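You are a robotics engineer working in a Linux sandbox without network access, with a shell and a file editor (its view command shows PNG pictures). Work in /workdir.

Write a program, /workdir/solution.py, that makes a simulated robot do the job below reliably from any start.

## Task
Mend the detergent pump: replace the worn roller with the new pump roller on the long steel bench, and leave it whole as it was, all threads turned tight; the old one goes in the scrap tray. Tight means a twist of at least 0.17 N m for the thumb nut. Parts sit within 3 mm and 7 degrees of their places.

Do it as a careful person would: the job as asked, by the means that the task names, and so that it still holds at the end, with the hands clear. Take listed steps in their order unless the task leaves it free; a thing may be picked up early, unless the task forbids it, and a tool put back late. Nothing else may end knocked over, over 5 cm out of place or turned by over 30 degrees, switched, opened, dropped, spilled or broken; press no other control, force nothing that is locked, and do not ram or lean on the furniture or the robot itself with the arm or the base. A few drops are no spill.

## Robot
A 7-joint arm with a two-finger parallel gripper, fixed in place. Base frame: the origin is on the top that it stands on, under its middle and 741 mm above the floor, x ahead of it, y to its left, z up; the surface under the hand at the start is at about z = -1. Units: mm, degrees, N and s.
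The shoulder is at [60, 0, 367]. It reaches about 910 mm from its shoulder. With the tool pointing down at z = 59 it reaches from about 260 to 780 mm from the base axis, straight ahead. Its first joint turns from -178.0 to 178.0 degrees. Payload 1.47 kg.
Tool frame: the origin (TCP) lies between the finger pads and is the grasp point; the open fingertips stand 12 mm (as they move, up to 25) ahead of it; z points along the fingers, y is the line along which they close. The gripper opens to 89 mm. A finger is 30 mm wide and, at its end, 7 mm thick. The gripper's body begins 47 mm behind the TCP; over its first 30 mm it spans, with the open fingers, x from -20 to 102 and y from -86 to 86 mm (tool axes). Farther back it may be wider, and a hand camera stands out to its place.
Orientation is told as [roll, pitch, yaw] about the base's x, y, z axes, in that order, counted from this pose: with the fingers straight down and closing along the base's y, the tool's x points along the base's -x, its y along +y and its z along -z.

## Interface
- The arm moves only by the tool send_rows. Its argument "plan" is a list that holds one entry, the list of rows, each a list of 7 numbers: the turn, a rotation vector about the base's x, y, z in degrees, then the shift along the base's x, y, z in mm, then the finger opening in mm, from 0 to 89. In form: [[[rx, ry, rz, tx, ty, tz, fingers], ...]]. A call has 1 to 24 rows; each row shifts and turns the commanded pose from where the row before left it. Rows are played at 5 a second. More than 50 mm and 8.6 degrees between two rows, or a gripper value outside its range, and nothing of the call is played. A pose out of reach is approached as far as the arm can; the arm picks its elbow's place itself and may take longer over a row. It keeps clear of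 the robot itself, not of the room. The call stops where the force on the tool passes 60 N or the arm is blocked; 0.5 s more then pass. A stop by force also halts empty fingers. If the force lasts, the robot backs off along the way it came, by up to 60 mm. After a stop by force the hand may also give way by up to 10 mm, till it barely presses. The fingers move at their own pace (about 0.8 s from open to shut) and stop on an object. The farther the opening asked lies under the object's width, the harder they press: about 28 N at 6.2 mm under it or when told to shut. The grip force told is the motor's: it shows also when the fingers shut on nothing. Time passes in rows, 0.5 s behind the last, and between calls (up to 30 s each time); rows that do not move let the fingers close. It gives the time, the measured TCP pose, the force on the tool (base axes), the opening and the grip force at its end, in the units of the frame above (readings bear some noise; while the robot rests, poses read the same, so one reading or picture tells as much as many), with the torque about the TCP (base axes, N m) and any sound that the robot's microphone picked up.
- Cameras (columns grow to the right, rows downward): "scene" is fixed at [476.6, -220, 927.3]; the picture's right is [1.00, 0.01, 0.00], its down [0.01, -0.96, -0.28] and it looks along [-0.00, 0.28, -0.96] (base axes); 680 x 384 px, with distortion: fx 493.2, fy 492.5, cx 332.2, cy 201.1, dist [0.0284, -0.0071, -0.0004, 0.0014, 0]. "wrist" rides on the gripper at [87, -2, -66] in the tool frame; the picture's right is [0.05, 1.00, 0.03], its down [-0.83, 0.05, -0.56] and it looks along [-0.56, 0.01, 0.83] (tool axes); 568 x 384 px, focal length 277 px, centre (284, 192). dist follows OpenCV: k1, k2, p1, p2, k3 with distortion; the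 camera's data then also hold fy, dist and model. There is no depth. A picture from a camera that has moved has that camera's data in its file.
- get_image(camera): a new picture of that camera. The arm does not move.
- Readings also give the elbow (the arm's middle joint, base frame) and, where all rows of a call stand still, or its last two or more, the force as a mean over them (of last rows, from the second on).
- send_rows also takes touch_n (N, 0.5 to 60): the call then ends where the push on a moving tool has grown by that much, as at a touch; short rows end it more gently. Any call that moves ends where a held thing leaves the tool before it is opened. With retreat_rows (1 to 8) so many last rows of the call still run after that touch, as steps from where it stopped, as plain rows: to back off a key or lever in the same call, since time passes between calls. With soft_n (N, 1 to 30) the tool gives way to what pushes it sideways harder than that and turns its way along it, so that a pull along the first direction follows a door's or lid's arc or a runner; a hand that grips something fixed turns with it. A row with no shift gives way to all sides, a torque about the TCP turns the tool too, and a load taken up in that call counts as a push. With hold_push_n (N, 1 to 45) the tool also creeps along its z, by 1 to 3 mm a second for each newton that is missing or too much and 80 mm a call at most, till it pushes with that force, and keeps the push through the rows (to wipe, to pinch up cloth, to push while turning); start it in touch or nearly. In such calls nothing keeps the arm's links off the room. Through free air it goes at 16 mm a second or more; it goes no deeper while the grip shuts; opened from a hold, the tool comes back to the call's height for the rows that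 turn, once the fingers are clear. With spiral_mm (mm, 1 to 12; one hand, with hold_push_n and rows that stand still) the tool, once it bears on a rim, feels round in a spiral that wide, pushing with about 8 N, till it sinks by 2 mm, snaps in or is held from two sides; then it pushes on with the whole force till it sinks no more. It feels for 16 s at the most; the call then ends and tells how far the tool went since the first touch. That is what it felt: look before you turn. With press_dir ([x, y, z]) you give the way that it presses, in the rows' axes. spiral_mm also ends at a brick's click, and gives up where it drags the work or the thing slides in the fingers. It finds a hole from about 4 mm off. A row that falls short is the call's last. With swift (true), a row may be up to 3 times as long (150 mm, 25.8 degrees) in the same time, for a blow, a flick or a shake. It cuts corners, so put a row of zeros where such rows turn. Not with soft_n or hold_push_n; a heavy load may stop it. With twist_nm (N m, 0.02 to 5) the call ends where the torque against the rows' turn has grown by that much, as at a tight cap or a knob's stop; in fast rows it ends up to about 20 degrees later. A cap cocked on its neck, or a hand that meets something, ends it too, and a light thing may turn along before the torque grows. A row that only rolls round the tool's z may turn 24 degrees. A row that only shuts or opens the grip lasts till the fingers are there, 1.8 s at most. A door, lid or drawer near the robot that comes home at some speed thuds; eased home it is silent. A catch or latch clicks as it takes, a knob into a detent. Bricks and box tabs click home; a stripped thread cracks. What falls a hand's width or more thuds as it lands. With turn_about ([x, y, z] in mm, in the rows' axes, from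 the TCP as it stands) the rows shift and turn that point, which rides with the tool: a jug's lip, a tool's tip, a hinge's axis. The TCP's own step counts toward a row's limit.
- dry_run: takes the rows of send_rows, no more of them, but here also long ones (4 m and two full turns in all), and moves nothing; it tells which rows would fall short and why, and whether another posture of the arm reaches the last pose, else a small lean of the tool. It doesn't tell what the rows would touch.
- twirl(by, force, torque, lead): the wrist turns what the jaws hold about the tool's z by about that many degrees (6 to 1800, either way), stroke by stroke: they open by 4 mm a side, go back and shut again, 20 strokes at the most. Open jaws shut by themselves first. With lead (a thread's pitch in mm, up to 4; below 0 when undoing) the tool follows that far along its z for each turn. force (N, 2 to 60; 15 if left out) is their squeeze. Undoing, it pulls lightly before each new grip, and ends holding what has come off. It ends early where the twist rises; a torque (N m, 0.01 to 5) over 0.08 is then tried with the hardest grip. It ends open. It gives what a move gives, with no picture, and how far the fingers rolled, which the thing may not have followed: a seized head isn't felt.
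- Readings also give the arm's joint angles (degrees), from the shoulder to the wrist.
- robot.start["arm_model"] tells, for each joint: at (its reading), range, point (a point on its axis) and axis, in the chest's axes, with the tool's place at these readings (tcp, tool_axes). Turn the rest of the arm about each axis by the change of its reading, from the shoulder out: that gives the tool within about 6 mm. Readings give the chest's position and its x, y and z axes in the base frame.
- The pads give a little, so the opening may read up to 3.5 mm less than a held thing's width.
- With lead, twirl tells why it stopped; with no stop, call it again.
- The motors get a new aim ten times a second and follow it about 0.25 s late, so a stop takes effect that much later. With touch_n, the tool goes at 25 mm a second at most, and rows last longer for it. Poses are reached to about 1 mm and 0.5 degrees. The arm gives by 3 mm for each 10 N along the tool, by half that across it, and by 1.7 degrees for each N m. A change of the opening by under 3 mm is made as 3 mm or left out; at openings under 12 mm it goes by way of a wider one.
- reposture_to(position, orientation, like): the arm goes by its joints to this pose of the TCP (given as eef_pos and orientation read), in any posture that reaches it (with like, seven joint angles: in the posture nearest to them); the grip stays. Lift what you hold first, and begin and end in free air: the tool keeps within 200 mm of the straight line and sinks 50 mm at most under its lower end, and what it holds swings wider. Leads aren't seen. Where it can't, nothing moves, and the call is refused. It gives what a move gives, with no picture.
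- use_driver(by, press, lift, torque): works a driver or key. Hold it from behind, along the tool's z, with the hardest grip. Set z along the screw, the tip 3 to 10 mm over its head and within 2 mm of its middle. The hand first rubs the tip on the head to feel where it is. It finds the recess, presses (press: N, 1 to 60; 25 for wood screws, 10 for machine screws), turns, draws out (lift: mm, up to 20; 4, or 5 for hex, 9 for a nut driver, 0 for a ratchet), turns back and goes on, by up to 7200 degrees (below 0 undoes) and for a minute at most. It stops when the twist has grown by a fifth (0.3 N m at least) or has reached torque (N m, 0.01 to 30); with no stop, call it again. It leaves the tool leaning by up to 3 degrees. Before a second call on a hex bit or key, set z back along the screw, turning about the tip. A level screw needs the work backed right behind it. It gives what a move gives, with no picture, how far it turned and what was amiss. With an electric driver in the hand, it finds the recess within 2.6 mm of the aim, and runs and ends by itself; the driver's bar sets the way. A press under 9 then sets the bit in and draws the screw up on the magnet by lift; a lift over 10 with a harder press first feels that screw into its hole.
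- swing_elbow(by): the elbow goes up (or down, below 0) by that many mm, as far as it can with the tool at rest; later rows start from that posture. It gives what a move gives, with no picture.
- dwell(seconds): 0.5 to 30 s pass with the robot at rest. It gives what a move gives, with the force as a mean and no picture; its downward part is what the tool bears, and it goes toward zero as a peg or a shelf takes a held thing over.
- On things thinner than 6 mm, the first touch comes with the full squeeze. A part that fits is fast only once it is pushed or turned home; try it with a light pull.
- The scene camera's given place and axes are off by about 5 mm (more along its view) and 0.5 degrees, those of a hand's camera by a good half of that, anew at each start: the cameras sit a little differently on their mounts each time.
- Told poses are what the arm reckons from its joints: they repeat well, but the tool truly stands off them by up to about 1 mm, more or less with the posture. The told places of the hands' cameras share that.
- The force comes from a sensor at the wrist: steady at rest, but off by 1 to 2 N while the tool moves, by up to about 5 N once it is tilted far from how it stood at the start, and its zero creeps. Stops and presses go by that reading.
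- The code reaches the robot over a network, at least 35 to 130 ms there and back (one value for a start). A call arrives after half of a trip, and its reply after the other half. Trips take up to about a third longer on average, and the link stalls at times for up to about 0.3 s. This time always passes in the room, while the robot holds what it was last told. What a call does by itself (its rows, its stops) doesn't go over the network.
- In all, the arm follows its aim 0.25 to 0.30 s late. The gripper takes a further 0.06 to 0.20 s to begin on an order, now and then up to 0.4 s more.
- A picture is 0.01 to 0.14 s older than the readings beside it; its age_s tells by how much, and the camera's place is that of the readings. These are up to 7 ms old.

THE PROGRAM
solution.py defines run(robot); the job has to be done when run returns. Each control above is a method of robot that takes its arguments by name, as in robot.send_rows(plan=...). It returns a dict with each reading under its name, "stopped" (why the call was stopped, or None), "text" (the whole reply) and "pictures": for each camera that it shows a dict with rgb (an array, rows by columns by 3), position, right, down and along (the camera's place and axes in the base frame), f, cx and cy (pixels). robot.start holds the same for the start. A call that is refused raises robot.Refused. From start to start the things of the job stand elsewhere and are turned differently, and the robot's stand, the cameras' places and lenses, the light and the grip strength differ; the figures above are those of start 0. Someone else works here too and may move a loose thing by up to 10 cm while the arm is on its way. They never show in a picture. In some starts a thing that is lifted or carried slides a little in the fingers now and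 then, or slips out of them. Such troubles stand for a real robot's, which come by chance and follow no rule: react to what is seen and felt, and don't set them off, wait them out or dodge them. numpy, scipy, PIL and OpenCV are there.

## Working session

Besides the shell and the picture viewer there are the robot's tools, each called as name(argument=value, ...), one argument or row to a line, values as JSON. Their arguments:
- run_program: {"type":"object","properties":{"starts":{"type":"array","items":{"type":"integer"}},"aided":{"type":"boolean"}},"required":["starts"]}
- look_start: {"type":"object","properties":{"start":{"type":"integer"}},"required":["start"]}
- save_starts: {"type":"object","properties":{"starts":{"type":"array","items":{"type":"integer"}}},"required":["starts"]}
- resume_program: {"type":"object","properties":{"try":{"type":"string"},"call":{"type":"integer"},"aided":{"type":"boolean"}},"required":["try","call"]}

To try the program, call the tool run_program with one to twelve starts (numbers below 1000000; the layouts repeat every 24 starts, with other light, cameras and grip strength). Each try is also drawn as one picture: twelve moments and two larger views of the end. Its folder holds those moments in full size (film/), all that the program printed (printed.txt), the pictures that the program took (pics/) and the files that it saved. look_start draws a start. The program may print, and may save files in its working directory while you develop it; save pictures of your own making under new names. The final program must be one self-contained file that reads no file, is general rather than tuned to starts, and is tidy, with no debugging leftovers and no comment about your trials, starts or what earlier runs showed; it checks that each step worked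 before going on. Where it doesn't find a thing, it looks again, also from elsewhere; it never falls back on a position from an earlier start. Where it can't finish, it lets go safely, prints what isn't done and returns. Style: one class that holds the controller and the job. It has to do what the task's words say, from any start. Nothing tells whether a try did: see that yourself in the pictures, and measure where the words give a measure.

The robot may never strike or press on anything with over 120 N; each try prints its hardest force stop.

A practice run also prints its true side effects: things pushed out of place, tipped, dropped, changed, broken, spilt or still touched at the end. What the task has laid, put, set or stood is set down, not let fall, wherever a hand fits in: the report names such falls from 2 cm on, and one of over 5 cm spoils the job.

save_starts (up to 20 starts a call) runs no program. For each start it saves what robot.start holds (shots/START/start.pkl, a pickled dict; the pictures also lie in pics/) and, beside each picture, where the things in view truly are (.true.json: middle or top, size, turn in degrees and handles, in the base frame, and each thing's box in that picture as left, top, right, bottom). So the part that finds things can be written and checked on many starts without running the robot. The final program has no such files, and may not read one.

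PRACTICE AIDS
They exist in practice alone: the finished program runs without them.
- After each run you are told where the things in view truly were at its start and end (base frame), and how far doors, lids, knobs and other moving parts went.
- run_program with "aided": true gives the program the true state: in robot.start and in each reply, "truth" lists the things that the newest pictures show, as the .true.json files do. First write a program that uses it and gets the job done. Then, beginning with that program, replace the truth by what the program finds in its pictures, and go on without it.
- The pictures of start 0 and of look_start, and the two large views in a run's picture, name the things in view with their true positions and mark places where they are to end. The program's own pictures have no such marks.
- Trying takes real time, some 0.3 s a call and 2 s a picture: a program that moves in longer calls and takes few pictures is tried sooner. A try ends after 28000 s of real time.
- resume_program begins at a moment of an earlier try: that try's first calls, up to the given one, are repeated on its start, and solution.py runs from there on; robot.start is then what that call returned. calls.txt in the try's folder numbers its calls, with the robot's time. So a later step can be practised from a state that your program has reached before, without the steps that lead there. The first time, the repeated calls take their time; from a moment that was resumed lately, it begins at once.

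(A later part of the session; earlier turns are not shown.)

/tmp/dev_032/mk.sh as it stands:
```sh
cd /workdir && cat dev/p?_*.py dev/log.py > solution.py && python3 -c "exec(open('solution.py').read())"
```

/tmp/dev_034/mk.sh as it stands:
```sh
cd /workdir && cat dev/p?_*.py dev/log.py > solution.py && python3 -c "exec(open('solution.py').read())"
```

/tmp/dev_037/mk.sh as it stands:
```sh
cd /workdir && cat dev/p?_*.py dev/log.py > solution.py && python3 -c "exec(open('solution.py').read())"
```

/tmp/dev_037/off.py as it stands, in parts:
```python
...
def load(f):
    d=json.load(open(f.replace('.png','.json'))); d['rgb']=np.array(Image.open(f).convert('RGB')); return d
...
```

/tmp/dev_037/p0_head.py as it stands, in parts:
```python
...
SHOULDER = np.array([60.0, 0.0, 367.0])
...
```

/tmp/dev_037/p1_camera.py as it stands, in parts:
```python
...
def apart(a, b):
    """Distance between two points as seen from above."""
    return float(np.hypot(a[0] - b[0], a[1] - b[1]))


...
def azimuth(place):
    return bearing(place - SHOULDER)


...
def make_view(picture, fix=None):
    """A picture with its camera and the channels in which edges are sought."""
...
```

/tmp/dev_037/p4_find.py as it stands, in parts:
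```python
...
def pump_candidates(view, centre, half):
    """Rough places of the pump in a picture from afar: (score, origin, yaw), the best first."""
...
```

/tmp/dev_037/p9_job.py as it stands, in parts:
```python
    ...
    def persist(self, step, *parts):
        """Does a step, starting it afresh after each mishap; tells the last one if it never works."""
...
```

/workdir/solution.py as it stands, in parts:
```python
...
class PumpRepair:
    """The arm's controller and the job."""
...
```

save_starts(
  starts=[96100,96101,96102,96103,96104,96105,96106,96107,96108,96109,96110,96111,96112,96113,96114,96115,96116,96117,96118,96119],
)

```text
shots/96100: start.pkl, pics/000_scene.true.json, pics/000_wrist.true.json
shots/96101: start.pkl, pics/000_scene.true.json, pics/000_wrist.true.json
shots/96102: start.pkl, pics/000_scene.true.json, pics/000_wrist.true.json
shots/96103: start.pkl, pics/000_scene.true.json, pics/000_wrist.true.json
shots/96104: start.pkl, pics/000_scene.true.json, pics/000_wrist.true.json
shots/96105: start.pkl, pics/000_scene.true.json, pics/000_wrist.true.json
shots/96106: start.pkl, pics/000_scene.true.json, pics/000_wrist.true.json
shots/96107: start.pkl, pics/000_scene.true.json, pics/000_wrist.true.json
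shots/96108: start.pkl, pics/000_scene.true.json, pics/000_wrist.true.json
shots/96109: start.pkl, pics/000_scene.true.json, pics/000_wrist.true.json
shots/96110: start.pkl, pics/000_scene.true.json, pics/000_wrist.true.json
shots/96111: start.pkl, pics/000_scene.true.json, pics/000_wrist.true.json
shots/96112: start.pkl, pics/000_scene.true.json, pics/000_wrist.true.json
shots/96113: start.pkl, pics/000_scene.true.json, pics/000_wrist.true.json
shots/96114: start.pkl, pics/000_scene.true.json, pics/000_wrist.true.json
shots/96115: start.pkl, pics/000_scene.true.json, pics/000_wrist.true.json
shots/96116: start.pkl, pics/000_scene.true.json, pics/000_wrist.true.json
shots/96117: start.pkl, pics/000_scene.true.json, pics/000_wrist.true.json
shots/96118: start.pkl, pics/000_scene.true.json, pics/000_wrist.true.json
shots/96119: start.pkl, pics/000_scene.true.json, pics/000_wrist.true.json
```

```bash
cd /workdir && head -c 900 shots/96000/pics/000_scene.true.json; echo; cat > dev/t_ext.py <<'EOF'
exec(open('/workdir/dev/off.py').read())
import pickle
rows=[]
MINE=('pump','roller','nut','leaflet','tray')
for f in sorted(glob.glob('shots/96*/start.pkl')):
    n=f.split('/')[1]; s=pickle.load(open(f,'rb')); p=np.array(s['eef_pos'])
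    T=[]
    for c in ('scene','wrist'):
        t=json.load(open(f'shots/{n}/pics/000_{c}.true.json')); T+=t['things'] if isinstance(t,dict) else t
    pos=lambda x:np.array(x.get('centre') or x.get('top'))
    cov=[x for x in T if x['name']=='pump cover']
    if not cov: print(n,'no pump in view',p,s['joint angles']); continue
    c=pos(cov[0]); new=[pos(x) for x in T if x['name']=='pump roller' and apart(pos(x),c)>60]
    cand=pump_candidates(make_view(s['pictures']['scene']),(0,0),800)[:2]
    d=[round(apart(o,c)) for _,o,_ in cand]
    others={(x['name'],round(apart(pos(x),c)),round(apart(pos(x),new[0])) if new else 0) for x in T if (x.get('centre') or x.get('top')) and not any(m in x['name'] for m in MINE)}
    r=dict(n=n,az=round(azimuth(p)),r=round(apart(p,SHOULDER)),z=round(p[2]),sw=round(s['joint angles'][2]),j7=round(s['joint angles'][6]),paz=round(azimuth(c)),pr=round(apart(c,SHOULDER)),pz=round(c[2]),
      naz=round(azimuth(new[0])) if new else 0,nr=round(apart(new[0],SHOULDER)) if new else 400,nd=round(apart(new[0],c)) if new else 200,nz=round(new[0][2]-c[2]) if new else -63,size=cov[0]['size'][0] if 'size' in cov[0] else 0,
      op=min([o[1] for o in others],default=999),on=min([o[2] for o in others if o[2]],default=999),cand=d)
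    rows.append(r)
def show(r): print('  ',' '.join(f'{k}={v}' for k,v in r.items()))
for k in ('az','r','sw','j7','paz','pr','pz','naz','nr','nd','op','on'):
    print(k); o=sorted(rows,key=lambda r:r[k]); print('  ',[(r['n'],r[k]) for r in o[:4]],[(r['n'],r[k]) for r in o[-4:]])
for r in rows:
    if not r['cand'] or r['cand'][0]>40: show(r)
EOF
python3 dev/t_ext.py
```

```text
{"time_s": 0.0, "things": [{"name": "pump roller", "centre": [280.0, 119.0, 10.0], "size": [19.0, 19.0, 23.0], "yaw": 138.0, "tilt": 0, "foot_top_z": [-1.0, 22.0], "box": [315, 189, 326, 204]}, {"name": "pump roller", "centre": [493.0, 58.0, 56.0], "size": [19.0, 19.0, 23.0], "yaw": -22.0, "tilt": 0, "foot_top_z": [44.0, 67.0], "box": [383, 237, 396, 252]}, {"name": "pump roller", "centre": [487.0, 97.0, 56.0], "size": [19.0, 19.0, 23.0], "yaw": -22.0, "tilt": 0, "foot_top_z": [44.0, 67.0], "box": [396, 224, 408, 240]}, {"name": "roller retainer", "centre": [481.0, 81.0, 76.0], "size": [54.0, 48.0, 16.0], "yaw": -22.0, "tilt": 0, "foot_top_z": [67.0, 84.0], "box": [373, 220, 407, 241]}, {"name": "pump cover", "centre": [479.0, 76.0, 75.0], "size": [139.0, 95.0, 68.0], "yaw": -22.0, "tilt": 0, "foot_top_z": [41.0, 108.0], "box": [359, 196, 421, 262]}, {"name": "thumb nut", "centre": [424.
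az
   [('96070', -112), ('96022', -108), ('96077', -103), ('96094', -88)] [('96067', 105), ('96059', 108), ('96021', 109), ('96034', 109)]
r
   [('96024', 310), ('96078', 319), ('96091', 323), ('96042', 329)] [('96058', 506), ('96070', 518), ('96093', 526), ('96061', 528)]
sw
   [('96023', -115), ('96064', -110), ('96065', -76), ('96007', -73)] [('96060', 64), ('96071', 65), ('96103', 72), ('96119', 107)]
j7
   [('96000', -163), ('96084', -158), ('96036', -154), ('96116', -153)] [('96055', 152), ('96002', 153), ('96072', 153), ('96096', 153)]
paz
   [('96022', -70), ('96046', -70), ('96070', -70), ('96094', -70)] [('96076', 85), ('96081', 85), ('96100', 85), ('96105', 85)]
pr
   [('96068', 308), ('96116', 308), ('96020', 309), ('96044', 309)] [('96033', 644), ('96057', 644), ('96081', 644), ('96105', 644)]
pz
   [('96013', 66), ('96037', 66), ('96061', 66), ('96085', 66)] [('96033', 78), ('96057', 78), ('96081', 78), ('96105', 78)]
naz
   [('96002', -72), ('96026', -72), ('96050', -72), ('96074', -72)] [('96028', 91), ('96052', 91), ('96076', 91), ('96100', 91)]
nr
   [('96000', 250), ('96024', 250), ('96048', 250), ('96072', 250)] [('96046', 726), ('96070', 726), ('96094', 726), ('96118', 726)]
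nd
   [('96009', 90), ('96033', 90), ('96057', 90), ('96081', 90)] [('96031', 251), ('96055', 251), ('96079', 251), ('96103', 251)]
op
   [('96004', 174), ('96028', 174), ('96052', 174), ('96076', 174)] [('96070', 999), ('96071', 999), ('96079', 999), ('96099', 999)]
on
   [('96006', 107), ('96030', 107), ('96078', 107), ('96102', 107)] [('96071', 999), ('96079', 999), ('96085', 999), ('96099', 999)]
```

```bash
cd /workdir && python3 -c "
import pickle,glob,numpy as np
for f in sorted(glob.glob('shots/96*/start.pkl'),key=lambda f:int(f.split('/')[1])):
    s=pickle.load(open(f,'rb')); p=s['eef_pos']
    if abs(s['joint angles'][2])>35: print(f.split('/')[1],p,s['joint angles'],s['elbow'],round(np.degrees(np.arctan2(p[1],p[0]-60))),round(np.hypot(p[1],p[0]-60)))
"
cat > dev/test_survey.py <<'EOF'


def run(robot):
    j = PumpRepair(robot)
    print('survey:', j.persist(j.survey), j.reading['joint angles'])
EOF
sh dev/mk.sh && cat dev/test_survey.py >> solution.py; sed -n '/def persist/,/def withdraw/p' dev/p9_job.py
```

```text
96000 [462.1, 23.9, 336.0] [56.1, -19.9, -47.7, 128.7, -16.1, 65.9, -163.1] [54.8, -76.9, 655.0] 3 403
96007 [460.9, -39.1, 275.6] [77.1, -40.4, -73.4, 132.7, -42.1, 67.6, -152.4] [68.9, -185.1, 600.1] -6 403
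96012 [454.0, 91.6, 302.8] [90.4, -34.2, -68.1, 130.7, -34.4, 67.7, -139.1] [110.0, -147.9, 620.0] 13 405
96023 [461.1, -42.6, 345.2] [80.7, 61.5, -115.4, 123.1, 52.8, 93.2, 130.0] [147.1, 235.9, 526.2] -6 403
96025 [430.4, -8.5, 330.2] [73.9, -46.7, -60.0, 132.8, -40.1, 78.6, -146.6] [50.0, -199.9, 587.1] -1 370
96060 [454.9, -84.1, 363.5] [-99.3, -50.4, 64.0, 121.8, 43.8, 87.3, 130.6] [140.8, 201.1, 571.2] -12 404
96064 [463.1, -10.6, 303.7] [87.2, 60.4, -110.5, 128.0, 54.7, 86.3, 134.8] [121.1, 243.0, 528.0] -2 403
96065 [461.6, 135.5, 288.8] [107.4, -42.5, -76.3, 127.2, -43.8, 71.4, -127.4] [165.1, -164.9, 592.0] 19 424
96071 [454.7, -90.6, 353.6] [-100.2, -50.7, 65.0, 123.1, 44.7, 85.7, 129.3] [144.1, 201.0, 570.0] -13 405
96082 [440.3, 168.8, 360.2] [68.6, -15.3, -40.6, 123.3, -10.6, 68.8, -147.1] [78.0, -49.0, 660.0] 24 416
96083 [418.2, 159.0, 343.3] [72.0, -21.7, -42.8, 129.8, -15.8, 67.3, -142.6] [70.8, -79.9, 653.0] 24 392
96084 [463.0, 4.8, 301.2] [70.3, -26.5, -63.3, 131.9, -26.5, 63.3, -157.8] [66.8, -118.9, 640.0] 1 403
96103 [440.3, -144.5, 290.6] [-109.3, -52.4, 72.4, 129.4, 50.5, 78.2, 119.3] [181.2, 193.0, 558.1] -21 407
96104 [457.5, 70.3, 298.1] [88.2, -35.2, -68.9, 131.1, -35.6, 67.6, -141.3] [104.1, -155.1, 617.1] 10 404
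96112 [451.8, 100.9, 328.5] [92.8, -37.5, -65.8, 127.5, -35.3, 73.3, -136.2] [116.1, -159.1, 613.2] 14 405
96119 [488.7, -22.4, 321.1] [-93.3, 43.8, 106.7, 122.7, -42.8, 77.1, -149.0] [98.9, -194.2, 589.1] -3 429
    def persist(self, step, *parts):
        """Does a step, starting it afresh after each mishap; tells the last one if it never works."""
        trouble = None
        for _ in range(TRIES):
            try:
                if trouble:
                    self.recover()
                step(*parts)
                return None
            except (RuntimeError, self.robot.Refused) as mishap:
                trouble = str(mishap)
                log('MISHAP', step.__name__, trouble[:110], self.position, self.reading['opening'])
        return trouble

    def withdraw(self):
```

run_program(
  starts=[48003,48004,96023,96064,96119,96103,96065,96007,96071,96060,96000,96024],
)

```text
start 48003: the program ran to its end; ended at 69 s after 59 calls; force stops 0; side effects: none; picture: runs/045_start48003/film.png
truly, at the start (base frame, mm): pump roller middle [154.0, 572.0, 57.0], turned 46.0 degrees; pump roller middle [240.0, 428.0, 10.0], turned 179.0 degrees; pump roller middle [143.0, 612.0, 57.0], turned 46.0 degrees; roller retainer middle [156.0, 599.0, 78.0], turned 46.0 degrees; pump cover middle [160.0, 595.0, 77.0], turned 46.0 degrees; thumb nut middle [117.0, 551.0, 105.0], turned -94.0 degrees; thumb nut middle [203.0, 639.0, 105.0], turned 108.0 degrees; worn roller middle [183.0, 602.0, 57.0], turned 46.0 degrees; scrap tray top [246.0, 731.0, 2.0], turned -171.0 degrees; pivot pin middle [-41.0, 442.0, 4.0], turned -35.0 degrees; draw lever middle [5.0, 342.0, 30.0], turned 40.0 degrees; draw lever middle [-79.0, 413.0,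 30.0], turned 50.0 degrees; detergent pump middle [168.0, 588.0, 50.0], turned 46.0 degrees; leaflet middle [-3.0, 707.0, 130.0], turned 55.0 degrees; draw lever middle [-149.0, 444.0, 30.0], turned 55.0 degrees; drip tray middle [-37.0, 222.0, 8.0], turned 50.0 degrees
truly, at the end (base frame, mm): pump roller middle [154.0, 572.0, 57.0], turned 46.0 degrees; pump roller middle [240.0, 428.0, 10.0], turned 179.0 degrees; pump roller middle [143.0, 612.0, 57.0], turned 46.0 degrees; roller retainer middle [156.0, 599.0, 78.0], turned 46.0 degrees; pump cover middle [160.0, 595.0, 77.0], turned 46.0 degrees; thumb nut middle [117.0, 551.0, 105.0], turned -94.0 degrees; thumb nut middle [203.0, 639.0, 105.0], turned 108.0 degrees; worn roller middle [183.0, 602.0, 57.0], turned 46.0 degrees; scrap tray top [246.0, 731.0, 2.0], turned -171.0 degrees; detergent pump middle [168.0, 588.0, 50.0], turned 46.0 degrees; leaflet middle [-3.0, 707.0, 130.0], turned 55.0 degrees; scrap tray middle [246.0, 731.0, 12.0], turned -171.0 degrees; pivot pin middle [-41.0, 442.0, 4.0], turned -35.0 degrees; pizza box left back ear middle [338.0, 790.0, -1.0], turned to 0.0 degrees (shut 90.0, open 0.0); pizza box left lid wing middle [255.0, 858.0, -1.0], turned to 0.0 degrees (shut 90.0, open 0.0); draw lever middle [5.0, 342.0, 30.0], turned 40.0 degrees
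truly, parts that move: pizza box left back ear turns from 90 (shut) to 0 (open) degrees: 0 at the start, 0 to 0 on the way, 0 at the end; pizza box left lid wing turns from 90 (shut) to 0 (open) degrees: 0 at the start, 0 to 0 on the way, 0 at the end; pizza box left side turns from 90 (shut) to 0 (open) degrees: 0 at the start, 0 to 0 on the way, 0 at the end; pizza box left front ear turns from 90 (shut) to 0 (open) degrees: 0 at the start, 0 to 0 on the way, 0 at the end
survey: None [95.3, 37.3, -18.0, 93.8, 13.7, 50.8, 26.3]

start 48004: the program ran to its end; ended at 77 s after 63 calls; force stops 0; side effects: none; picture: runs/045_start48004/film.png
truly, at the start (base frame, mm): pump roller middle [107.0, 446.0, 49.0], turned 73.0 degrees; pump roller middle [54.0, 285.0, 4.0], turned 69.0 degrees; pump roller middle [80.0, 474.0, 49.0], turned 73.0 degrees; roller retainer middle [96.0, 470.0, 68.0], turned 73.0 degrees; pump cover middle [102.0, 468.0, 67.0], turned 73.0 degrees; thumb nut middle [85.0, 413.0, 92.0], turned 73.0 degrees; thumb nut middle [118.0, 523.0, 94.0], turned -76.0 degrees; worn roller middle [118.0, 483.0, 49.0], turned 73.0 degrees; scrap tray top [147.0, 603.0, -3.0], turned -127.0 degrees; draw lever middle [-268.0, 328.0, 25.0], turned 69.0 degrees; leaflet middle [-464.0, 298.0, 125.0], turned 56.0 degrees; leaflet middle [-98.0, 595.0, 125.0], turned 56.0 degrees; draw lever middle [-188.0, 280.0, 25.0], turned 64.0 degrees; ice cream tap middle [-260.0, 162.0, 57.0], turned 62.0 degrees; pivot pin middle [-131.0, 328.0, 0.0], turned -34.0 degrees; draw lever middle [-114.0, 234.0, 25.0], turned 47.0 degrees
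truly, at the end (base frame, mm): pump roller middle [107.0, 446.0, 49.0], turned 73.0 degrees; pump roller middle [54.0, 285.0, 4.0], turned 69.0 degrees; pump roller middle [80.0, 474.0, 49.0], turned 73.0 degrees; roller retainer middle [96.0, 470.0, 68.0], turned 73.0 degrees; pump cover middle [102.0, 468.0, 67.0], turned 73.0 degrees; thumb nut middle [85.0, 413.0, 92.0], turned 73.0 degrees; thumb nut middle [118.0, 523.0, 94.0], turned -76.0 degrees; worn roller middle [118.0, 483.0, 49.0], turned 73.0 degrees; scrap tray top [147.0, 603.0, -3.0], turned -127.0 degrees; detergent pump middle [111.0, 465.0, 41.0], turned 73.0 degrees; carbon cartridge middle [257.0, 388.0, 106.0], turned -75.0 degrees; scrap tray middle [147.0, 603.0, 7.0], turned -127.0 degrees; leaflet middle [-98.0, 595.0, 125.0], turned 56.0 degrees; pivot pin middle [-131.0, 328.0, 0.0], turned -34.0 degrees; pizza box left back ear middle [241.0, 684.0, -6.0], turned to 0.0 degrees (shut 90.0, open 0.0); pizza box left side middle [330.0, 624.0, -6.0], turned to 0.0 degrees (shut 90.0, open 0.0)
truly, parts that move: pizza box left back ear turns from 90 (shut) to 0 (open) degrees: 0 at the start, 0 to 0 on the way, 0 at the end; pizza box left side turns from 90 (shut) to 0 (open) degrees: 0 at the start, 0 to 0 on the way, 0 at the end; pizza box left front ear turns from 90 (shut) to 0 (open) degrees: 0 at the start, 0 to 0 on the way, 0 at the end; pizza box left lid wing turns from 90 (shut) to 0 (open) degrees: 0 at the start, 0 to 0 on the way, 0 at the end
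survey: None [105.6, 17.1, -20.8, 128.3, 10.0, 36.1, 4.6]

start 96023: the program ran to its end; ended at 79 s after 61 calls; force stops 0; side effects: none; picture: runs/045_start96023/film.png
truly, at the start (base frame, mm): pump roller middle [531.0, 87.0, 51.0], turned -4.0 degrees; pump roller middle [572.0, 84.0, 51.0], turned -4.0 degrees; pump roller middle [582.0, -115.0, 4.0], turned -132.0 degrees; roller retainer middle [553.0, 103.0, 71.0], turned -4.0 degrees; pump cover middle [552.0, 97.0, 70.0], turned -4.0 degrees; thumb nut middle [492.0, 101.0, 97.0], turned -4.0 degrees; thumb nut middle [613.0, 93.0, 98.0], turned 160.0 degrees; worn roller middle [554.0, 120.0, 51.0], turned -4.0 degrees; scrap tray top [708.0, 40.0, -4.0], turned 64.0 degrees; detergent pump middle [552.0, 86.0, 43.0], turned -4.0 degrees; scrap tray middle [708.0, 40.0, 6.0], turned 64.0 degrees; pivot pin middle [357.0, 232.0, -1.0], turned -104.0 degrees
truly, at the end (base frame, mm): pump roller middle [531.0, 87.0, 51.0], turned -4.0 degrees; pump roller middle [572.0, 84.0, 51.0], turned -4.0 degrees; pump roller middle [582.0, -115.0, 4.0], turned -132.0 degrees; roller retainer middle [553.0, 103.0, 71.0], turned -4.0 degrees; pump cover middle [552.0, 97.0, 70.0], turned -4.0 degrees; thumb nut middle [492.0, 101.0, 97.0], turned -4.0 degrees; thumb nut middle [613.0, 93.0, 98.0], turned 160.0 degrees; worn roller middle [554.0, 120.0, 51.0], turned -4.0 degrees; scrap tray top [708.0, 40.0, -4.0], turned 64.0 degrees; detergent pump middle [552.0, 86.0, 43.0], turned -4.0 degrees; leaflet middle [618.0, 292.0, 125.0], turned -14.0 degrees; scrap tray middle [708.0, 40.0, 6.0], turned 64.0 degrees; pivot pin middle [357.0, 232.0, -1.0], turned -104.0 degrees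; draw lever middle [293.0, 183.0, 24.0], turned -20.0 degrees; pizza box left back ear middle [818.0, 4.0, -6.0], turned to 0.0 degrees (shut 90.0, open 0.0); draw lever middle [314.0, 269.0, 24.0], turned -5.0 degrees
truly, parts that move: pizza box left back ear turns from 90 (shut) to 0 (open) degrees: 0 at the start, 0 to 0 on the way, 0 at the end; pizza box left side turns from 90 (shut) to 0 (open) degrees: 0 at the start, 0 to 0 on the way, 0 at the end; pizza box left front ear turns from 90 (shut) to 0 (open) degrees: 0 at the start, 0 to 0 on the way, 0 at the end; pizza box left lid wing turns from 90 (shut) to 0 (open) degrees: 0 at the start, 0 to 0 on the way, 0 at the end
survey: None [22.6, 20.6, -11.7, 121.1, 5.8, 38.9, 11.5]

start 96064: the program ran to its end; ended at 89 s after 64 calls; force stops 0; side effects: none; picture: runs/045_start96064/film.png
truly, at the start (base frame, mm): pump roller middle [283.0, 358.0, 8.0], turned -64.0 degrees; pump roller middle [416.0, 296.0, 55.0], turned 4.0 degrees; pump roller middle [393.0, 330.0, 55.0], turned 4.0 degrees; roller retainer middle [394.0, 313.0, 76.0], turned 4.0 degrees; pump cover middle [395.0, 307.0, 75.0], turned 4.0 degrees; thumb nut middle [333.0, 302.0, 104.0], turned -132.0 degrees; thumb nut middle [456.0, 311.0, 102.0], turned 4.0 degrees; worn roller middle [375.0, 293.0, 55.0], turned 4.0 degrees; scrap tray top [560.0, 251.0, 0.0], turned 90.0 degrees; pizza box left front ear middle [696.0, 102.0, -3.0], turned to 0.0 degrees (shut 90.0, open 0.0); scrap tray middle [560.0, 251.0, 10.0], turned 90.0 degrees; detergent pump middle [395.0, 296.0, 48.0], turned 4.0 degrees; pizza box left side middle [679.0, 210.0, -3.0], turned to 0.0 degrees (shut 90.0, open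 0.0)
truly, at the end (base frame, mm): pump roller middle [283.0, 358.0, 8.0], turned -64.0 degrees; pump roller middle [416.0, 296.0, 55.0], turned 4.0 degrees; pump roller middle [393.0, 330.0, 55.0], turned 4.0 degrees; roller retainer middle [394.0, 313.0, 76.0], turned 4.0 degrees; pump cover middle [395.0, 307.0, 75.0], turned 4.0 degrees; thumb nut middle [333.0, 302.0, 104.0], turned -132.0 degrees; thumb nut middle [456.0, 311.0, 102.0], turned 4.0 degrees; worn roller middle [375.0, 293.0, 55.0], turned 4.0 degrees; scrap tray top [560.0, 251.0, 0.0], turned 90.0 degrees; detergent pump middle [395.0, 296.0, 48.0], turned 4.0 degrees; leaflet middle [370.0, 507.0, 128.0], turned 9.0 degrees; scrap tray middle [560.0, 251.0, 10.0], turned 90.0 degrees; pivot pin middle [151.0, 352.0, 2.0], turned -81.0 degrees; pizza box left back ear middle [664.0, 317.0, -3.0], turned to 0.0 degrees (shut 90.0, open 0.0); pizza box left lid wing middle [657.0, 423.0, -3.0], turned to 0.0 degrees (shut 90.0, open 0.0); draw lever middle [90.0, 292.0, 28.0], turned -1.0 degrees
truly, parts that move: pizza box left front ear turns from 90 (shut) to 0 (open) degrees: 0 at the start, 0 to 0 on the way, 0 at the end; pizza box left side turns from 90 (shut) to 0 (open) degrees: 0 at the start, 0 to 0 on the way, 0 at the end; pizza box left back ear turns from 90 (shut) to 0 (open) degrees: 0 at the start, 0 to 0 on the way, 0 at the end; pizza box left lid wing turns from 90 (shut) to 0 (open) degrees: 0 at the start, 0 to 0 on the way, 0 at the end
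survey: None [60.4, 12.9, -17.8, 131.7, 6.3, 36.2, 34.0]

start 96119: the program ran to its end; ended at 78 s after 62 calls; force stops 0; side effects: none; picture: runs/045_start96119/film.png
truly, at the start (base frame, mm): pump roller middle [531.0, 87.0, 51.0], turned -4.0 degrees; pump roller middle [572.0, 84.0, 51.0], turned -4.0 degrees; pump roller middle [582.0, -115.0, 4.0], turned -132.0 degrees; roller retainer middle [553.0, 103.0, 71.0], turned -4.0 degrees; pump cover middle [552.0, 97.0, 70.0], turned -4.0 degrees; thumb nut middle [492.0, 101.0, 97.0], turned -4.0 degrees; thumb nut middle [613.0, 93.0, 98.0], turned 160.0 degrees; worn roller middle [554.0, 120.0, 51.0], turned -4.0 degrees; scrap tray top [708.0, 40.0, -4.0], turned 64.0 degrees; detergent pump middle [552.0, 86.0, 43.0], turned -4.0 degrees; scrap tray middle [708.0, 40.0, 6.0], turned 64.0 degrees; pivot pin middle [357.0, 232.0, -1.0], turned -104.0 degrees; leaflet middle [618.0, 292.0, 125.0], turned -14.0 degrees
truly, at the end (base frame, mm): pump roller middle [531.0, 87.0, 51.0], turned -4.0 degrees; pump roller middle [572.0, 84.0, 51.0], turned -4.0 degrees; pump roller middle [582.0, -115.0, 4.0], turned -132.0 degrees; roller retainer middle [553.0, 103.0, 71.0], turned -4.0 degrees; pump cover middle [552.0, 97.0, 70.0], turned -4.0 degrees; thumb nut middle [492.0, 101.0, 97.0], turned -4.0 degrees; thumb nut middle [613.0, 93.0, 98.0], turned 160.0 degrees; worn roller middle [554.0, 120.0, 51.0], turned -4.0 degrees; scrap tray top [708.0, 40.0, -4.0], turned 64.0 degrees; detergent pump middle [552.0, 86.0, 43.0], turned -4.0 degrees; leaflet middle [618.0, 292.0, 125.0], turned -14.0 degrees; scrap tray middle [708.0, 40.0, 6.0], turned 64.0 degrees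; pivot pin middle [357.0, 232.0, -1.0], turned -104.0 degrees; draw lever middle [293.0, 183.0, 24.0], turned -20.0 degrees; draw lever middle [314.0, 269.0, 24.0], turned -5.0 degrees; pizza box left back ear middle [818.0, 4.0, -6.0], turned to 0.0 degrees (shut 90.0, open 0.0)
truly, parts that move: pizza box left back ear turns from 90 (shut) to 0 (open) degrees: 0 at the start, 0 to 0 on the way, 0 at the end; pizza box left side turns from 90 (shut) to 0 (open) degrees: 0 at the start, 0 to 0 on the way, 0 at the end; pizza box left front ear turns from 90 (shut) to 0 (open) degrees: 0 at the start, 0 to 0 on the way, 0 at the end; pizza box left lid wing turns from 90 (shut) to 0 (open) degrees: 0 at the start, 0 to 0 on the way, 0 at the end
survey: None [25.9, 20.7, -15.1, 121.3, 7.9, 38.6, 10.0]

start 96103: the program ran to its end; ended at 79 s after 61 calls; force stops 0; side effects: none; picture: runs/045_start96103/film.png
truly, at the start (base frame, mm): pump roller middle [516.0, -336.0, 49.0], turned -65.0 degrees; pump roller middle [288.0, -305.0, 3.0], turned 138.0 degrees; pump roller middle [556.0, -340.0, 49.0], turned -65.0 degrees; roller retainer middle [540.0, -347.0, 69.0], turned -65.0 degrees; pump cover middle [535.0, -350.0, 68.0], turned -65.0 degrees; thumb nut middle [509.0, -295.0, 96.0], turned 138.0 degrees; thumb nut middle [560.0, -404.0, 96.0], turned -168.0 degrees; worn roller middle [533.0, -373.0, 49.0], turned -65.0 degrees; scrap tray top [624.0, -483.0, -5.0], turned 54.0 degrees; draw lever middle [390.0, -108.0, 23.0], turned -68.0 degrees; pivot pin middle [470.0, -104.0, -2.0], turned -137.0 degrees; draw lever middle [446.0, -53.0, 23.0], turned -69.0 degrees; draw lever middle [506.0, -15.0, 23.0], turned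 -58.0 degrees; ice cream tap middle [359.0, 77.0, 54.0], turned -45.0 degrees; leaflet middle [712.0, -210.0, 124.0], turned -49.0 degrees; detergent pump middle [525.0, -354.0, 42.0], turned -65.0 degrees
truly, at the end (base frame, mm): pump roller middle [516.0, -336.0, 49.0], turned -65.0 degrees; pump roller middle [288.0, -305.0, 3.0], turned 138.0 degrees; pump roller middle [556.0, -340.0, 49.0], turned -65.0 degrees; roller retainer middle [540.0, -347.0, 69.0], turned -65.0 degrees; pump cover middle [535.0, -350.0, 68.0], turned -65.0 degrees; thumb nut middle [509.0, -295.0, 96.0], turned 138.0 degrees; thumb nut middle [560.0, -404.0, 96.0], turned -168.0 degrees; worn roller middle [533.0, -373.0, 49.0], turned -65.0 degrees; scrap tray top [624.0, -483.0, -5.0], turned 54.0 degrees; detergent pump middle [525.0, -354.0, 42.0], turned -65.0 degrees; scrap tray middle [624.0, -483.0, 5.0], turned 54.0 degrees; leaflet middle [712.0, -210.0, 124.0], turned -49.0 degrees; pivot pin middle [470.0, -104.0, -2.0], turned -137.0 degrees; draw lever middle [390.0, -108.0, 23.0], turned -68.0 degrees; pizza box left back ear middle [711.0, -560.0, -8.0], turned to 0.0 degrees (shut 90.0, open 0.0); pizza box left side middle [630.0, -631.0, -8.0], turned to 0.0 degrees (shut 90.0, open 0.0)
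truly, parts that move: pizza box left back ear turns from 90 (shut) to 0 (open) degrees: 0 at the start, 0 to 0 on the way, 0 at the end; pizza box left side turns from 90 (shut) to 0 (open) degrees: 0 at the start, 0 to 0 on the way, 0 at the end
survey: None [-36.7, 34.3, 0.5, 98.3, -0.8, 47.3, 28.8]

start 96065: the program ran to its end; ended at 83 s after 62 calls; force stops 0; side effects: none; picture: runs/045_start96065/film.png
truly, at the start (base frame, mm): pump roller middle [245.0, 473.0, 56.0], turned 56.0 degrees; pump roller middle [268.0, 507.0, 56.0], turned 56.0 degrees; pump roller middle [397.0, 473.0, 9.0], turned -102.0 degrees; roller retainer middle [242.0, 500.0, 76.0], turned 56.0 degrees; pump cover middle [247.0, 496.0, 75.0], turned 56.0 degrees; thumb nut middle [212.0, 446.0, 103.0], turned 121.0 degrees; thumb nut middle [281.0, 547.0, 102.0], turned 56.0 degrees; worn roller middle [227.0, 510.0, 56.0], turned 56.0 degrees; scrap tray top [327.0, 634.0, 1.0], turned 35.0 degrees; carbon cartridge middle [401.0, 341.0, 110.0], turned -23.0 degrees; dish soap bottle middle [279.0, 242.0, 127.0], turned 69.0 degrees; sediment cartridge middle [524.0, 443.0, 110.0], turned -77.0 degrees
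truly, at the end (base frame, mm): pump roller middle [245.0, 473.0, 56.0], turned 56.0 degrees; pump roller middle [268.0, 507.0, 56.0], turned 56.0 degrees; pump roller middle [397.0, 473.0, 9.0], turned -102.0 degrees; roller retainer middle [242.0, 500.0, 76.0], turned 56.0 degrees; pump cover middle [247.0, 496.0, 75.0], turned 56.0 degrees; thumb nut middle [281.0, 547.0, 102.0], turned 56.0 degrees; worn roller middle [227.0, 510.0, 56.0], turned 56.0 degrees; scrap tray top [327.0, 634.0, 1.0], turned 35.0 degrees; detergent pump middle [255.0, 490.0, 48.0], turned 56.0 degrees; scrap tray middle [327.0, 634.0, 11.0], turned 35.0 degrees; carbon cartridge middle [401.0, 341.0, 110.0], turned -23.0 degrees; leaflet middle [80.0, 672.0, 130.0], turned 44.0 degrees; dish soap bottle middle [279.0, 242.0, 127.0], turned 69.0 degrees; sediment cartridge middle [524.0, 443.0, 110.0], turned -77.0 degrees; pivot pin middle [-9.0, 418.0, 4.0], turned -46.0 degrees; pizza box left back ear middle [430.0, 687.0, -1.0], turned to 0.0 degrees (shut 90.0, open 0.0)
truly, parts that move: pizza box left front ear turns from 90 (shut) to 0 (open) degrees: 0 at the start, 0 to 0 on the way, 0 at the end; pizza box left side turns from 90 (shut) to 0 (open) degrees: 0 at the start, 0 to 0 on the way, 0 at the end; pizza box left back ear turns from 90 (shut) to 0 (open) degrees: 0 at the start, 0 to 0 on the way, 0 at the end; pizza box left lid wing turns from 90 (shut) to 0 (open) degrees: 0 at the start, 0 to 0 on the way, 0 at the end
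survey: None [88.2, 25.3, -19.9, 113.8, 12.3, 42.9, 5.6]

start 96007: the program ran to its end; ended at 81 s after 63 calls; force stops 0; side effects: none; picture: runs/045_start96007/film.png
truly, at the start (base frame, mm): pump roller middle [516.0, -336.0, 49.0], turned -65.0 degrees; pump roller middle [288.0, -305.0, 3.0], turned 138.0 degrees; pump roller middle [556.0, -340.0, 49.0], turned -65.0 degrees; roller retainer middle [540.0, -347.0, 69.0], turned -65.0 degrees; pump cover middle [535.0, -350.0, 68.0], turned -65.0 degrees; thumb nut middle [509.0, -295.0, 96.0], turned 138.0 degrees; thumb nut middle [560.0, -404.0, 96.0], turned -168.0 degrees; worn roller middle [533.0, -373.0, 49.0], turned -65.0 degrees; scrap tray top [624.0, -483.0, -5.0], turned 54.0 degrees; draw lever middle [446.0, -53.0, 23.0], turned -69.0 degrees; draw lever middle [506.0, -15.0, 23.0], turned -58.0 degrees; ice cream tap middle [359.0, 77.0, 54.0], turned -45.0 degrees; draw lever middle [390.0, -108.0, 23.0], turned -68.0 degrees; pivot pin middle [470.0, -104.0, -2.0], turned -137.0 degrees; leaflet middle [510.0, 230.0, 124.0], turned -48.0 degrees; leaflet middle [712.0, -210.0, 124.0], turned -49.0 degrees
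truly, at the end (base frame, mm): pump roller middle [516.0, -336.0, 49.0], turned -65.0 degrees; pump roller middle [288.0, -305.0, 3.0], turned 138.0 degrees; pump roller middle [556.0, -340.0, 49.0], turned -65.0 degrees; roller retainer middle [540.0, -347.0, 69.0], turned -65.0 degrees; pump cover middle [535.0, -350.0, 68.0], turned -65.0 degrees; thumb nut middle [509.0, -295.0, 96.0], turned 138.0 degrees; thumb nut middle [560.0, -404.0, 96.0], turned -168.0 degrees; worn roller middle [533.0, -373.0, 49.0], turned -65.0 degrees; scrap tray top [624.0, -483.0, -5.0], turned 54.0 degrees; detergent pump middle [525.0, -354.0, 42.0], turned -65.0 degrees; scrap tray middle [624.0, -483.0, 5.0], turned 54.0 degrees; leaflet middle [712.0, -210.0, 124.0], turned -49.0 degrees; pivot pin middle [470.0, -104.0, -2.0], turned -137.0 degrees; draw lever middle [390.0, -108.0, 23.0], turned -68.0 degrees; pizza box left back ear middle [711.0, -560.0, -8.0], turned to 0.0 degrees (shut 90.0, open 0.0); pizza box left side middle [630.0, -631.0, -8.0], turned to 0.0 degrees (shut 90.0, open 0.0)
truly, parts that move: pizza box left back ear turns from 90 (shut) to 0 (open) degrees: 0 at the start, 0 to 0 on the way, 0 at the end; pizza box left side turns from 90 (shut) to 0 (open) degrees: 0 at the start, 0 to 0 on the way, 0 at the end
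survey: None [-11.1, 38.3, -30.1, 97.9, 23.5, 49.9, 13.6]

start 96071: the program ran to its end; ended at 80 s after 61 calls; force stops 0; side effects: none; picture: runs/045_start96071/film.png
truly, at the start (base frame, mm): pump roller middle [531.0, 87.0, 51.0], turned -4.0 degrees; pump roller middle [572.0, 84.0, 51.0], turned -4.0 degrees; pump roller middle [582.0, -115.0, 4.0], turned -132.0 degrees; roller retainer middle [553.0, 103.0, 71.0], turned -4.0 degrees; pump cover middle [552.0, 97.0, 70.0], turned -4.0 degrees; thumb nut middle [492.0, 101.0, 97.0], turned -4.0 degrees; thumb nut middle [613.0, 93.0, 98.0], turned 160.0 degrees; worn roller middle [554.0, 120.0, 51.0], turned -4.0 degrees; scrap tray top [708.0, 40.0, -4.0], turned 64.0 degrees; detergent pump middle [552.0, 86.0, 43.0], turned -4.0 degrees
truly, at the end (base frame, mm): pump roller middle [531.0, 87.0, 51.0], turned -4.0 degrees; pump roller middle [572.0, 84.0, 51.0], turned -4.0 degrees; pump roller middle [582.0, -115.0, 4.0], turned -132.0 degrees; roller retainer middle [553.0, 103.0, 71.0], turned -4.0 degrees; pump cover middle [552.0, 97.0, 70.0], turned -4.0 degrees; thumb nut middle [492.0, 101.0, 97.0], turned -4.0 degrees; thumb nut middle [613.0, 93.0, 98.0], turned 160.0 degrees; worn roller middle [554.0, 120.0, 51.0], turned -4.0 degrees; scrap tray top [708.0, 40.0, -4.0], turned 64.0 degrees; detergent pump middle [552.0, 86.0, 43.0], turned -4.0 degrees; leaflet middle [618.0, 292.0, 125.0], turned -14.0 degrees; scrap tray middle [708.0, 40.0, 6.0], turned 64.0 degrees; pivot pin middle [357.0, 232.0, -1.0], turned -104.0 degrees; draw lever middle [293.0, 183.0, 24.0], turned -20.0 degrees; pizza box left back ear middle [818.0, 4.0, -6.0], turned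 to 0.0 degrees (shut 90.0, open 0.0); draw lever middle [314.0, 269.0, 24.0], turned -5.0 degrees
truly, parts that move: pizza box left back ear turns from 90 (shut) to 0 (open) degrees: 0 at the start, 0 to 0 on the way, 0 at the end; pizza box left side turns from 90 (shut) to 0 (open) degrees: 0 at the start, 0 to 0 on the way, 0 at the end; pizza box left front ear turns from 90 (shut) to 0 (open) degrees: 0 at the start, 0 to 0 on the way, 0 at the end; pizza box left lid wing turns from 90 (shut) to 0 (open) degrees: 0 at the start, 0 to 0 on the way, 0 at the end
survey: None [31.1, 21.6, -20.5, 120.2, 11.4, 40.1, 7.4]

start 96060: the program ran to its end; ended at 78 s after 62 calls; force stops 0; side effects: none; picture: runs/045_start96060/film.png
truly, at the start (base frame, mm): pump roller middle [491.0, 298.0, 50.0], turned 14.0 degrees; pump roller middle [479.0, 190.0, 3.0], turned -138.0 degrees; pump roller middle [503.0, 338.0, 50.0], turned 14.0 degrees; roller retainer middle [507.0, 320.0, 70.0], turned 14.0 degrees; pump cover middle [508.0, 315.0, 69.0], turned 14.0 degrees; thumb nut middle [449.0, 300.0, 97.0], turned 14.0 degrees; thumb nut middle [568.0, 329.0, 98.0], turned -134.0 degrees; worn roller middle [531.0, 308.0, 50.0], turned 14.0 degrees; scrap tray top [656.0, 350.0, -5.0], turned 15.0 degrees; tumbler middle [635.0, 60.0, 37.0], turned -120.0 degrees
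truly, at the end (base frame, mm): pump roller middle [491.0, 298.0, 50.0], turned 14.0 degrees; pump roller middle [479.0, 190.0, 3.0], turned -138.0 degrees; pump roller middle [503.0, 338.0, 50.0], turned 14.0 degrees; roller retainer middle [507.0, 320.0, 70.0], turned 14.0 degrees; pump cover middle [508.0, 315.0, 69.0], turned 14.0 degrees; thumb nut middle [449.0, 300.0, 97.0], turned 14.0 degrees; thumb nut middle [568.0, 329.0, 98.0], turned -134.0 degrees; worn roller middle [531.0, 308.0, 50.0], turned 14.0 degrees; scrap tray top [656.0, 350.0, -5.0], turned 15.0 degrees; detergent pump middle [511.0, 304.0, 43.0], turned 14.0 degrees; scrap tray middle [656.0, 350.0, 5.0], turned 15.0 degrees; leaflet middle [478.0, 524.0, 124.0], turned 8.0 degrees; pivot pin middle [256.0, 373.0, -3.0], turned -82.0 degrees; pizza box left back ear middle [768.0, 329.0, -8.0], turned to 0.0 degrees (shut 90.0, open 0.0); tumbler middle [635.0, 60.0, 37.0], turned -120.0 degrees; pizza box left lid wing middle [763.0, 436.0, -8.0], turned to 0.0 degrees (shut 90.0, open 0.0)
truly, parts that move: pizza box left front ear turns from 90 (shut) to 0 (open) degrees: 0 at the start, 0 to 0 on the way, 0 at the end; pizza box left side turns from 90 (shut) to 0 (open) degrees: 0 at the start, 0 to 0 on the way, 0 at the end; pizza box left back ear turns from 90 (shut) to 0 (open) degrees: 0 at the start, 0 to 0 on the way, 0 at the end; pizza box left lid wing turns from 90 (shut) to 0 (open) degrees: 0 at the start, 0 to 0 on the way, 0 at the end
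survey: None [39.1, 27.1, -4.5, 110.0, 3.2, 42.8, 18.8]

start 96000: the program ran to its end; ended at 75 s after 60 calls; force stops 0; side effects: none; picture: runs/045_start96000/film.png
truly, at the start (base frame, mm): pump roller middle [280.0, 119.0, 10.0], turned 138.0 degrees; pump roller middle [493.0, 58.0, 56.0], turned -22.0 degrees; pump roller middle [487.0, 97.0, 56.0], turned -22.0 degrees; roller retainer middle [481.0, 81.0, 76.0], turned -22.0 degrees; pump cover middle [479.0, 76.0, 75.0], turned -22.0 degrees; thumb nut middle [424.0, 98.0, 102.0], turned 1.0 degrees; thumb nut middle [534.0, 54.0, 102.0], turned 7.0 degrees; worn roller middle [456.0, 73.0, 56.0], turned -22.0 degrees; scrap tray top [629.0, 10.0, 3.0], turned -10.0 degrees; detergent pump middle [475.0, 66.0, 49.0], turned -22.0 degrees; scrap tray middle [629.0, 10.0, 13.0], turned -10.0 degrees; leaflet middle [541.0, 307.0, 131.0], turned -14.0 degrees; pivot pin middle [280.0, 246.0, 5.0], turned -104.0 degrees; pizza box left side middle [716.0, -85.0, 0.0], turned to 0.0 degrees (shut 90.0, open 0.0); pizza box left back ear middle [742.0, 20.0, 0.0], turned to 0.0 degrees (shut 90.0, open 0.0)
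truly, at the end (base frame, mm): pump roller middle [280.0, 119.0, 10.0], turned 138.0 degrees; pump roller middle [493.0, 58.0, 56.0], turned -22.0 degrees; pump roller middle [487.0, 97.0, 56.0], turned -22.0 degrees; roller retainer middle [481.0, 81.0, 76.0], turned -22.0 degrees; pump cover middle [479.0, 76.0, 75.0], turned -22.0 degrees; thumb nut middle [424.0, 98.0, 102.0], turned 1.0 degrees; thumb nut middle [534.0, 54.0, 102.0], turned 7.0 degrees; worn roller middle [456.0, 73.0, 56.0], turned -22.0 degrees; scrap tray top [629.0, 10.0, 3.0], turned -10.0 degrees; detergent pump middle [475.0, 66.0, 49.0], turned -22.0 degrees; scrap tray middle [629.0, 10.0, 13.0], turned -10.0 degrees; leaflet middle [541.0, 307.0, 131.0], turned -14.0 degrees; pivot pin middle [280.0, 246.0, 5.0], turned -104.0 degrees; pizza box left back ear middle [742.0, 20.0, 0.0], turned to 0.0 degrees (shut 90.0, open 0.0); pizza box left side middle [716.0, -85.0, 0.0], turned to 0.0 degrees (shut 90.0, open 0.0); pizza box left lid wing middle [775.0, 121.0, 0.0], turned to 0.0 degrees (shut 90.0, open 0.0)
truly, parts that move: pizza box left side turns from 90 (shut) to 0 (open) degrees: 0 at the start, 0 to 0 on the way, 0 at the end; pizza box left back ear turns from 90 (shut) to 0 (open) degrees: 0 at the start, 0 to 0 on the way, 0 at the end; pizza box left lid wing turns from 90 (shut) to 0 (open) degrees: 0 at the start, 0 to 0 on the way, 0 at the end; pizza box left front ear turns from 90 (shut) to 0 (open) degrees: 0 at the start, 0 to 0 on the way, 0 at the end
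survey: None [20.5, 8.1, -10.2, 137.9, 3.0, 34.0, 29.7]

start 96024: the program ran to its end; ended at 75 s after 62 calls; force stops 0; side effects: none; picture: runs/045_start96024/film.png
truly, at the start (base frame, mm): pump roller middle [280.0, 119.0, 10.0], turned 138.0 degrees; pump roller middle [493.0, 58.0, 56.0], turned -22.0 degrees; pump roller middle [487.0, 97.0, 56.0], turned -22.0 degrees; roller retainer middle [481.0, 81.0, 76.0], turned -22.0 degrees; pump cover middle [479.0, 76.0, 75.0], turned -22.0 degrees; thumb nut middle [424.0, 98.0, 102.0], turned 1.0 degrees; thumb nut middle [534.0, 54.0, 102.0], turned 7.0 degrees; worn roller middle [456.0, 73.0, 56.0], turned -22.0 degrees; scrap tray top [629.0, 10.0, 3.0], turned -10.0 degrees; detergent pump middle [475.0, 66.0, 49.0], turned -22.0 degrees; scrap tray middle [629.0, 10.0, 13.0], turned -10.0 degrees
truly, at the end (base frame, mm): pump roller middle [280.0, 119.0, 10.0], turned 138.0 degrees; pump roller middle [493.0, 58.0, 56.0], turned -22.0 degrees; pump roller middle [487.0, 97.0, 56.0], turned -22.0 degrees; roller retainer middle [481.0, 81.0, 76.0], turned -22.0 degrees; pump cover middle [479.0, 76.0, 75.0], turned -22.0 degrees; thumb nut middle [534.0, 54.0, 102.0], turned 7.0 degrees; worn roller middle [456.0, 73.0, 56.0], turned -22.0 degrees; scrap tray top [629.0, 10.0, 3.0], turned -10.0 degrees; detergent pump middle [475.0, 66.0, 49.0], turned -22.0 degrees; scrap tray middle [629.0, 10.0, 13.0], turned -10.0 degrees; leaflet middle [541.0, 307.0, 131.0], turned -14.0 degrees; pivot pin middle [280.0, 246.0, 5.0], turned -104.0 degrees; pizza box left back ear middle [742.0, 20.0, 0.0], turned to 0.0 degrees (shut 90.0, open 0.0); pizza box left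 side middle [716.0, -85.0, 0.0], turned to 0.0 degrees (shut 90.0, open 0.0); pizza box left lid wing middle [775.0, 121.0, 0.0], turned to 0.0 degrees (shut 90.0, open 0.0); draw lever middle [241.0, 302.0, 31.0], turned -4.0 degrees
truly, parts that move: pizza box left side turns from 90 (shut) to 0 (open) degrees: 0 at the start, 0 to 0 on the way, 0 at the end; pizza box left front ear turns from 90 (shut) to 0 (open) degrees: 0 at the start, 0 to 0 on the way, 0 at the end; pizza box left back ear turns from 90 (shut) to 0 (open) degrees: 0 at the start, 0 to 0 on the way, 0 at the end; pizza box left lid wing turns from 90 (shut) to 0 (open) degrees: 0 at the start, 0 to 0 on the way, 0 at the end
survey: None [2.4, 8.2, 7.9, 137.7, -2.3, 34.1, 34.1]
```

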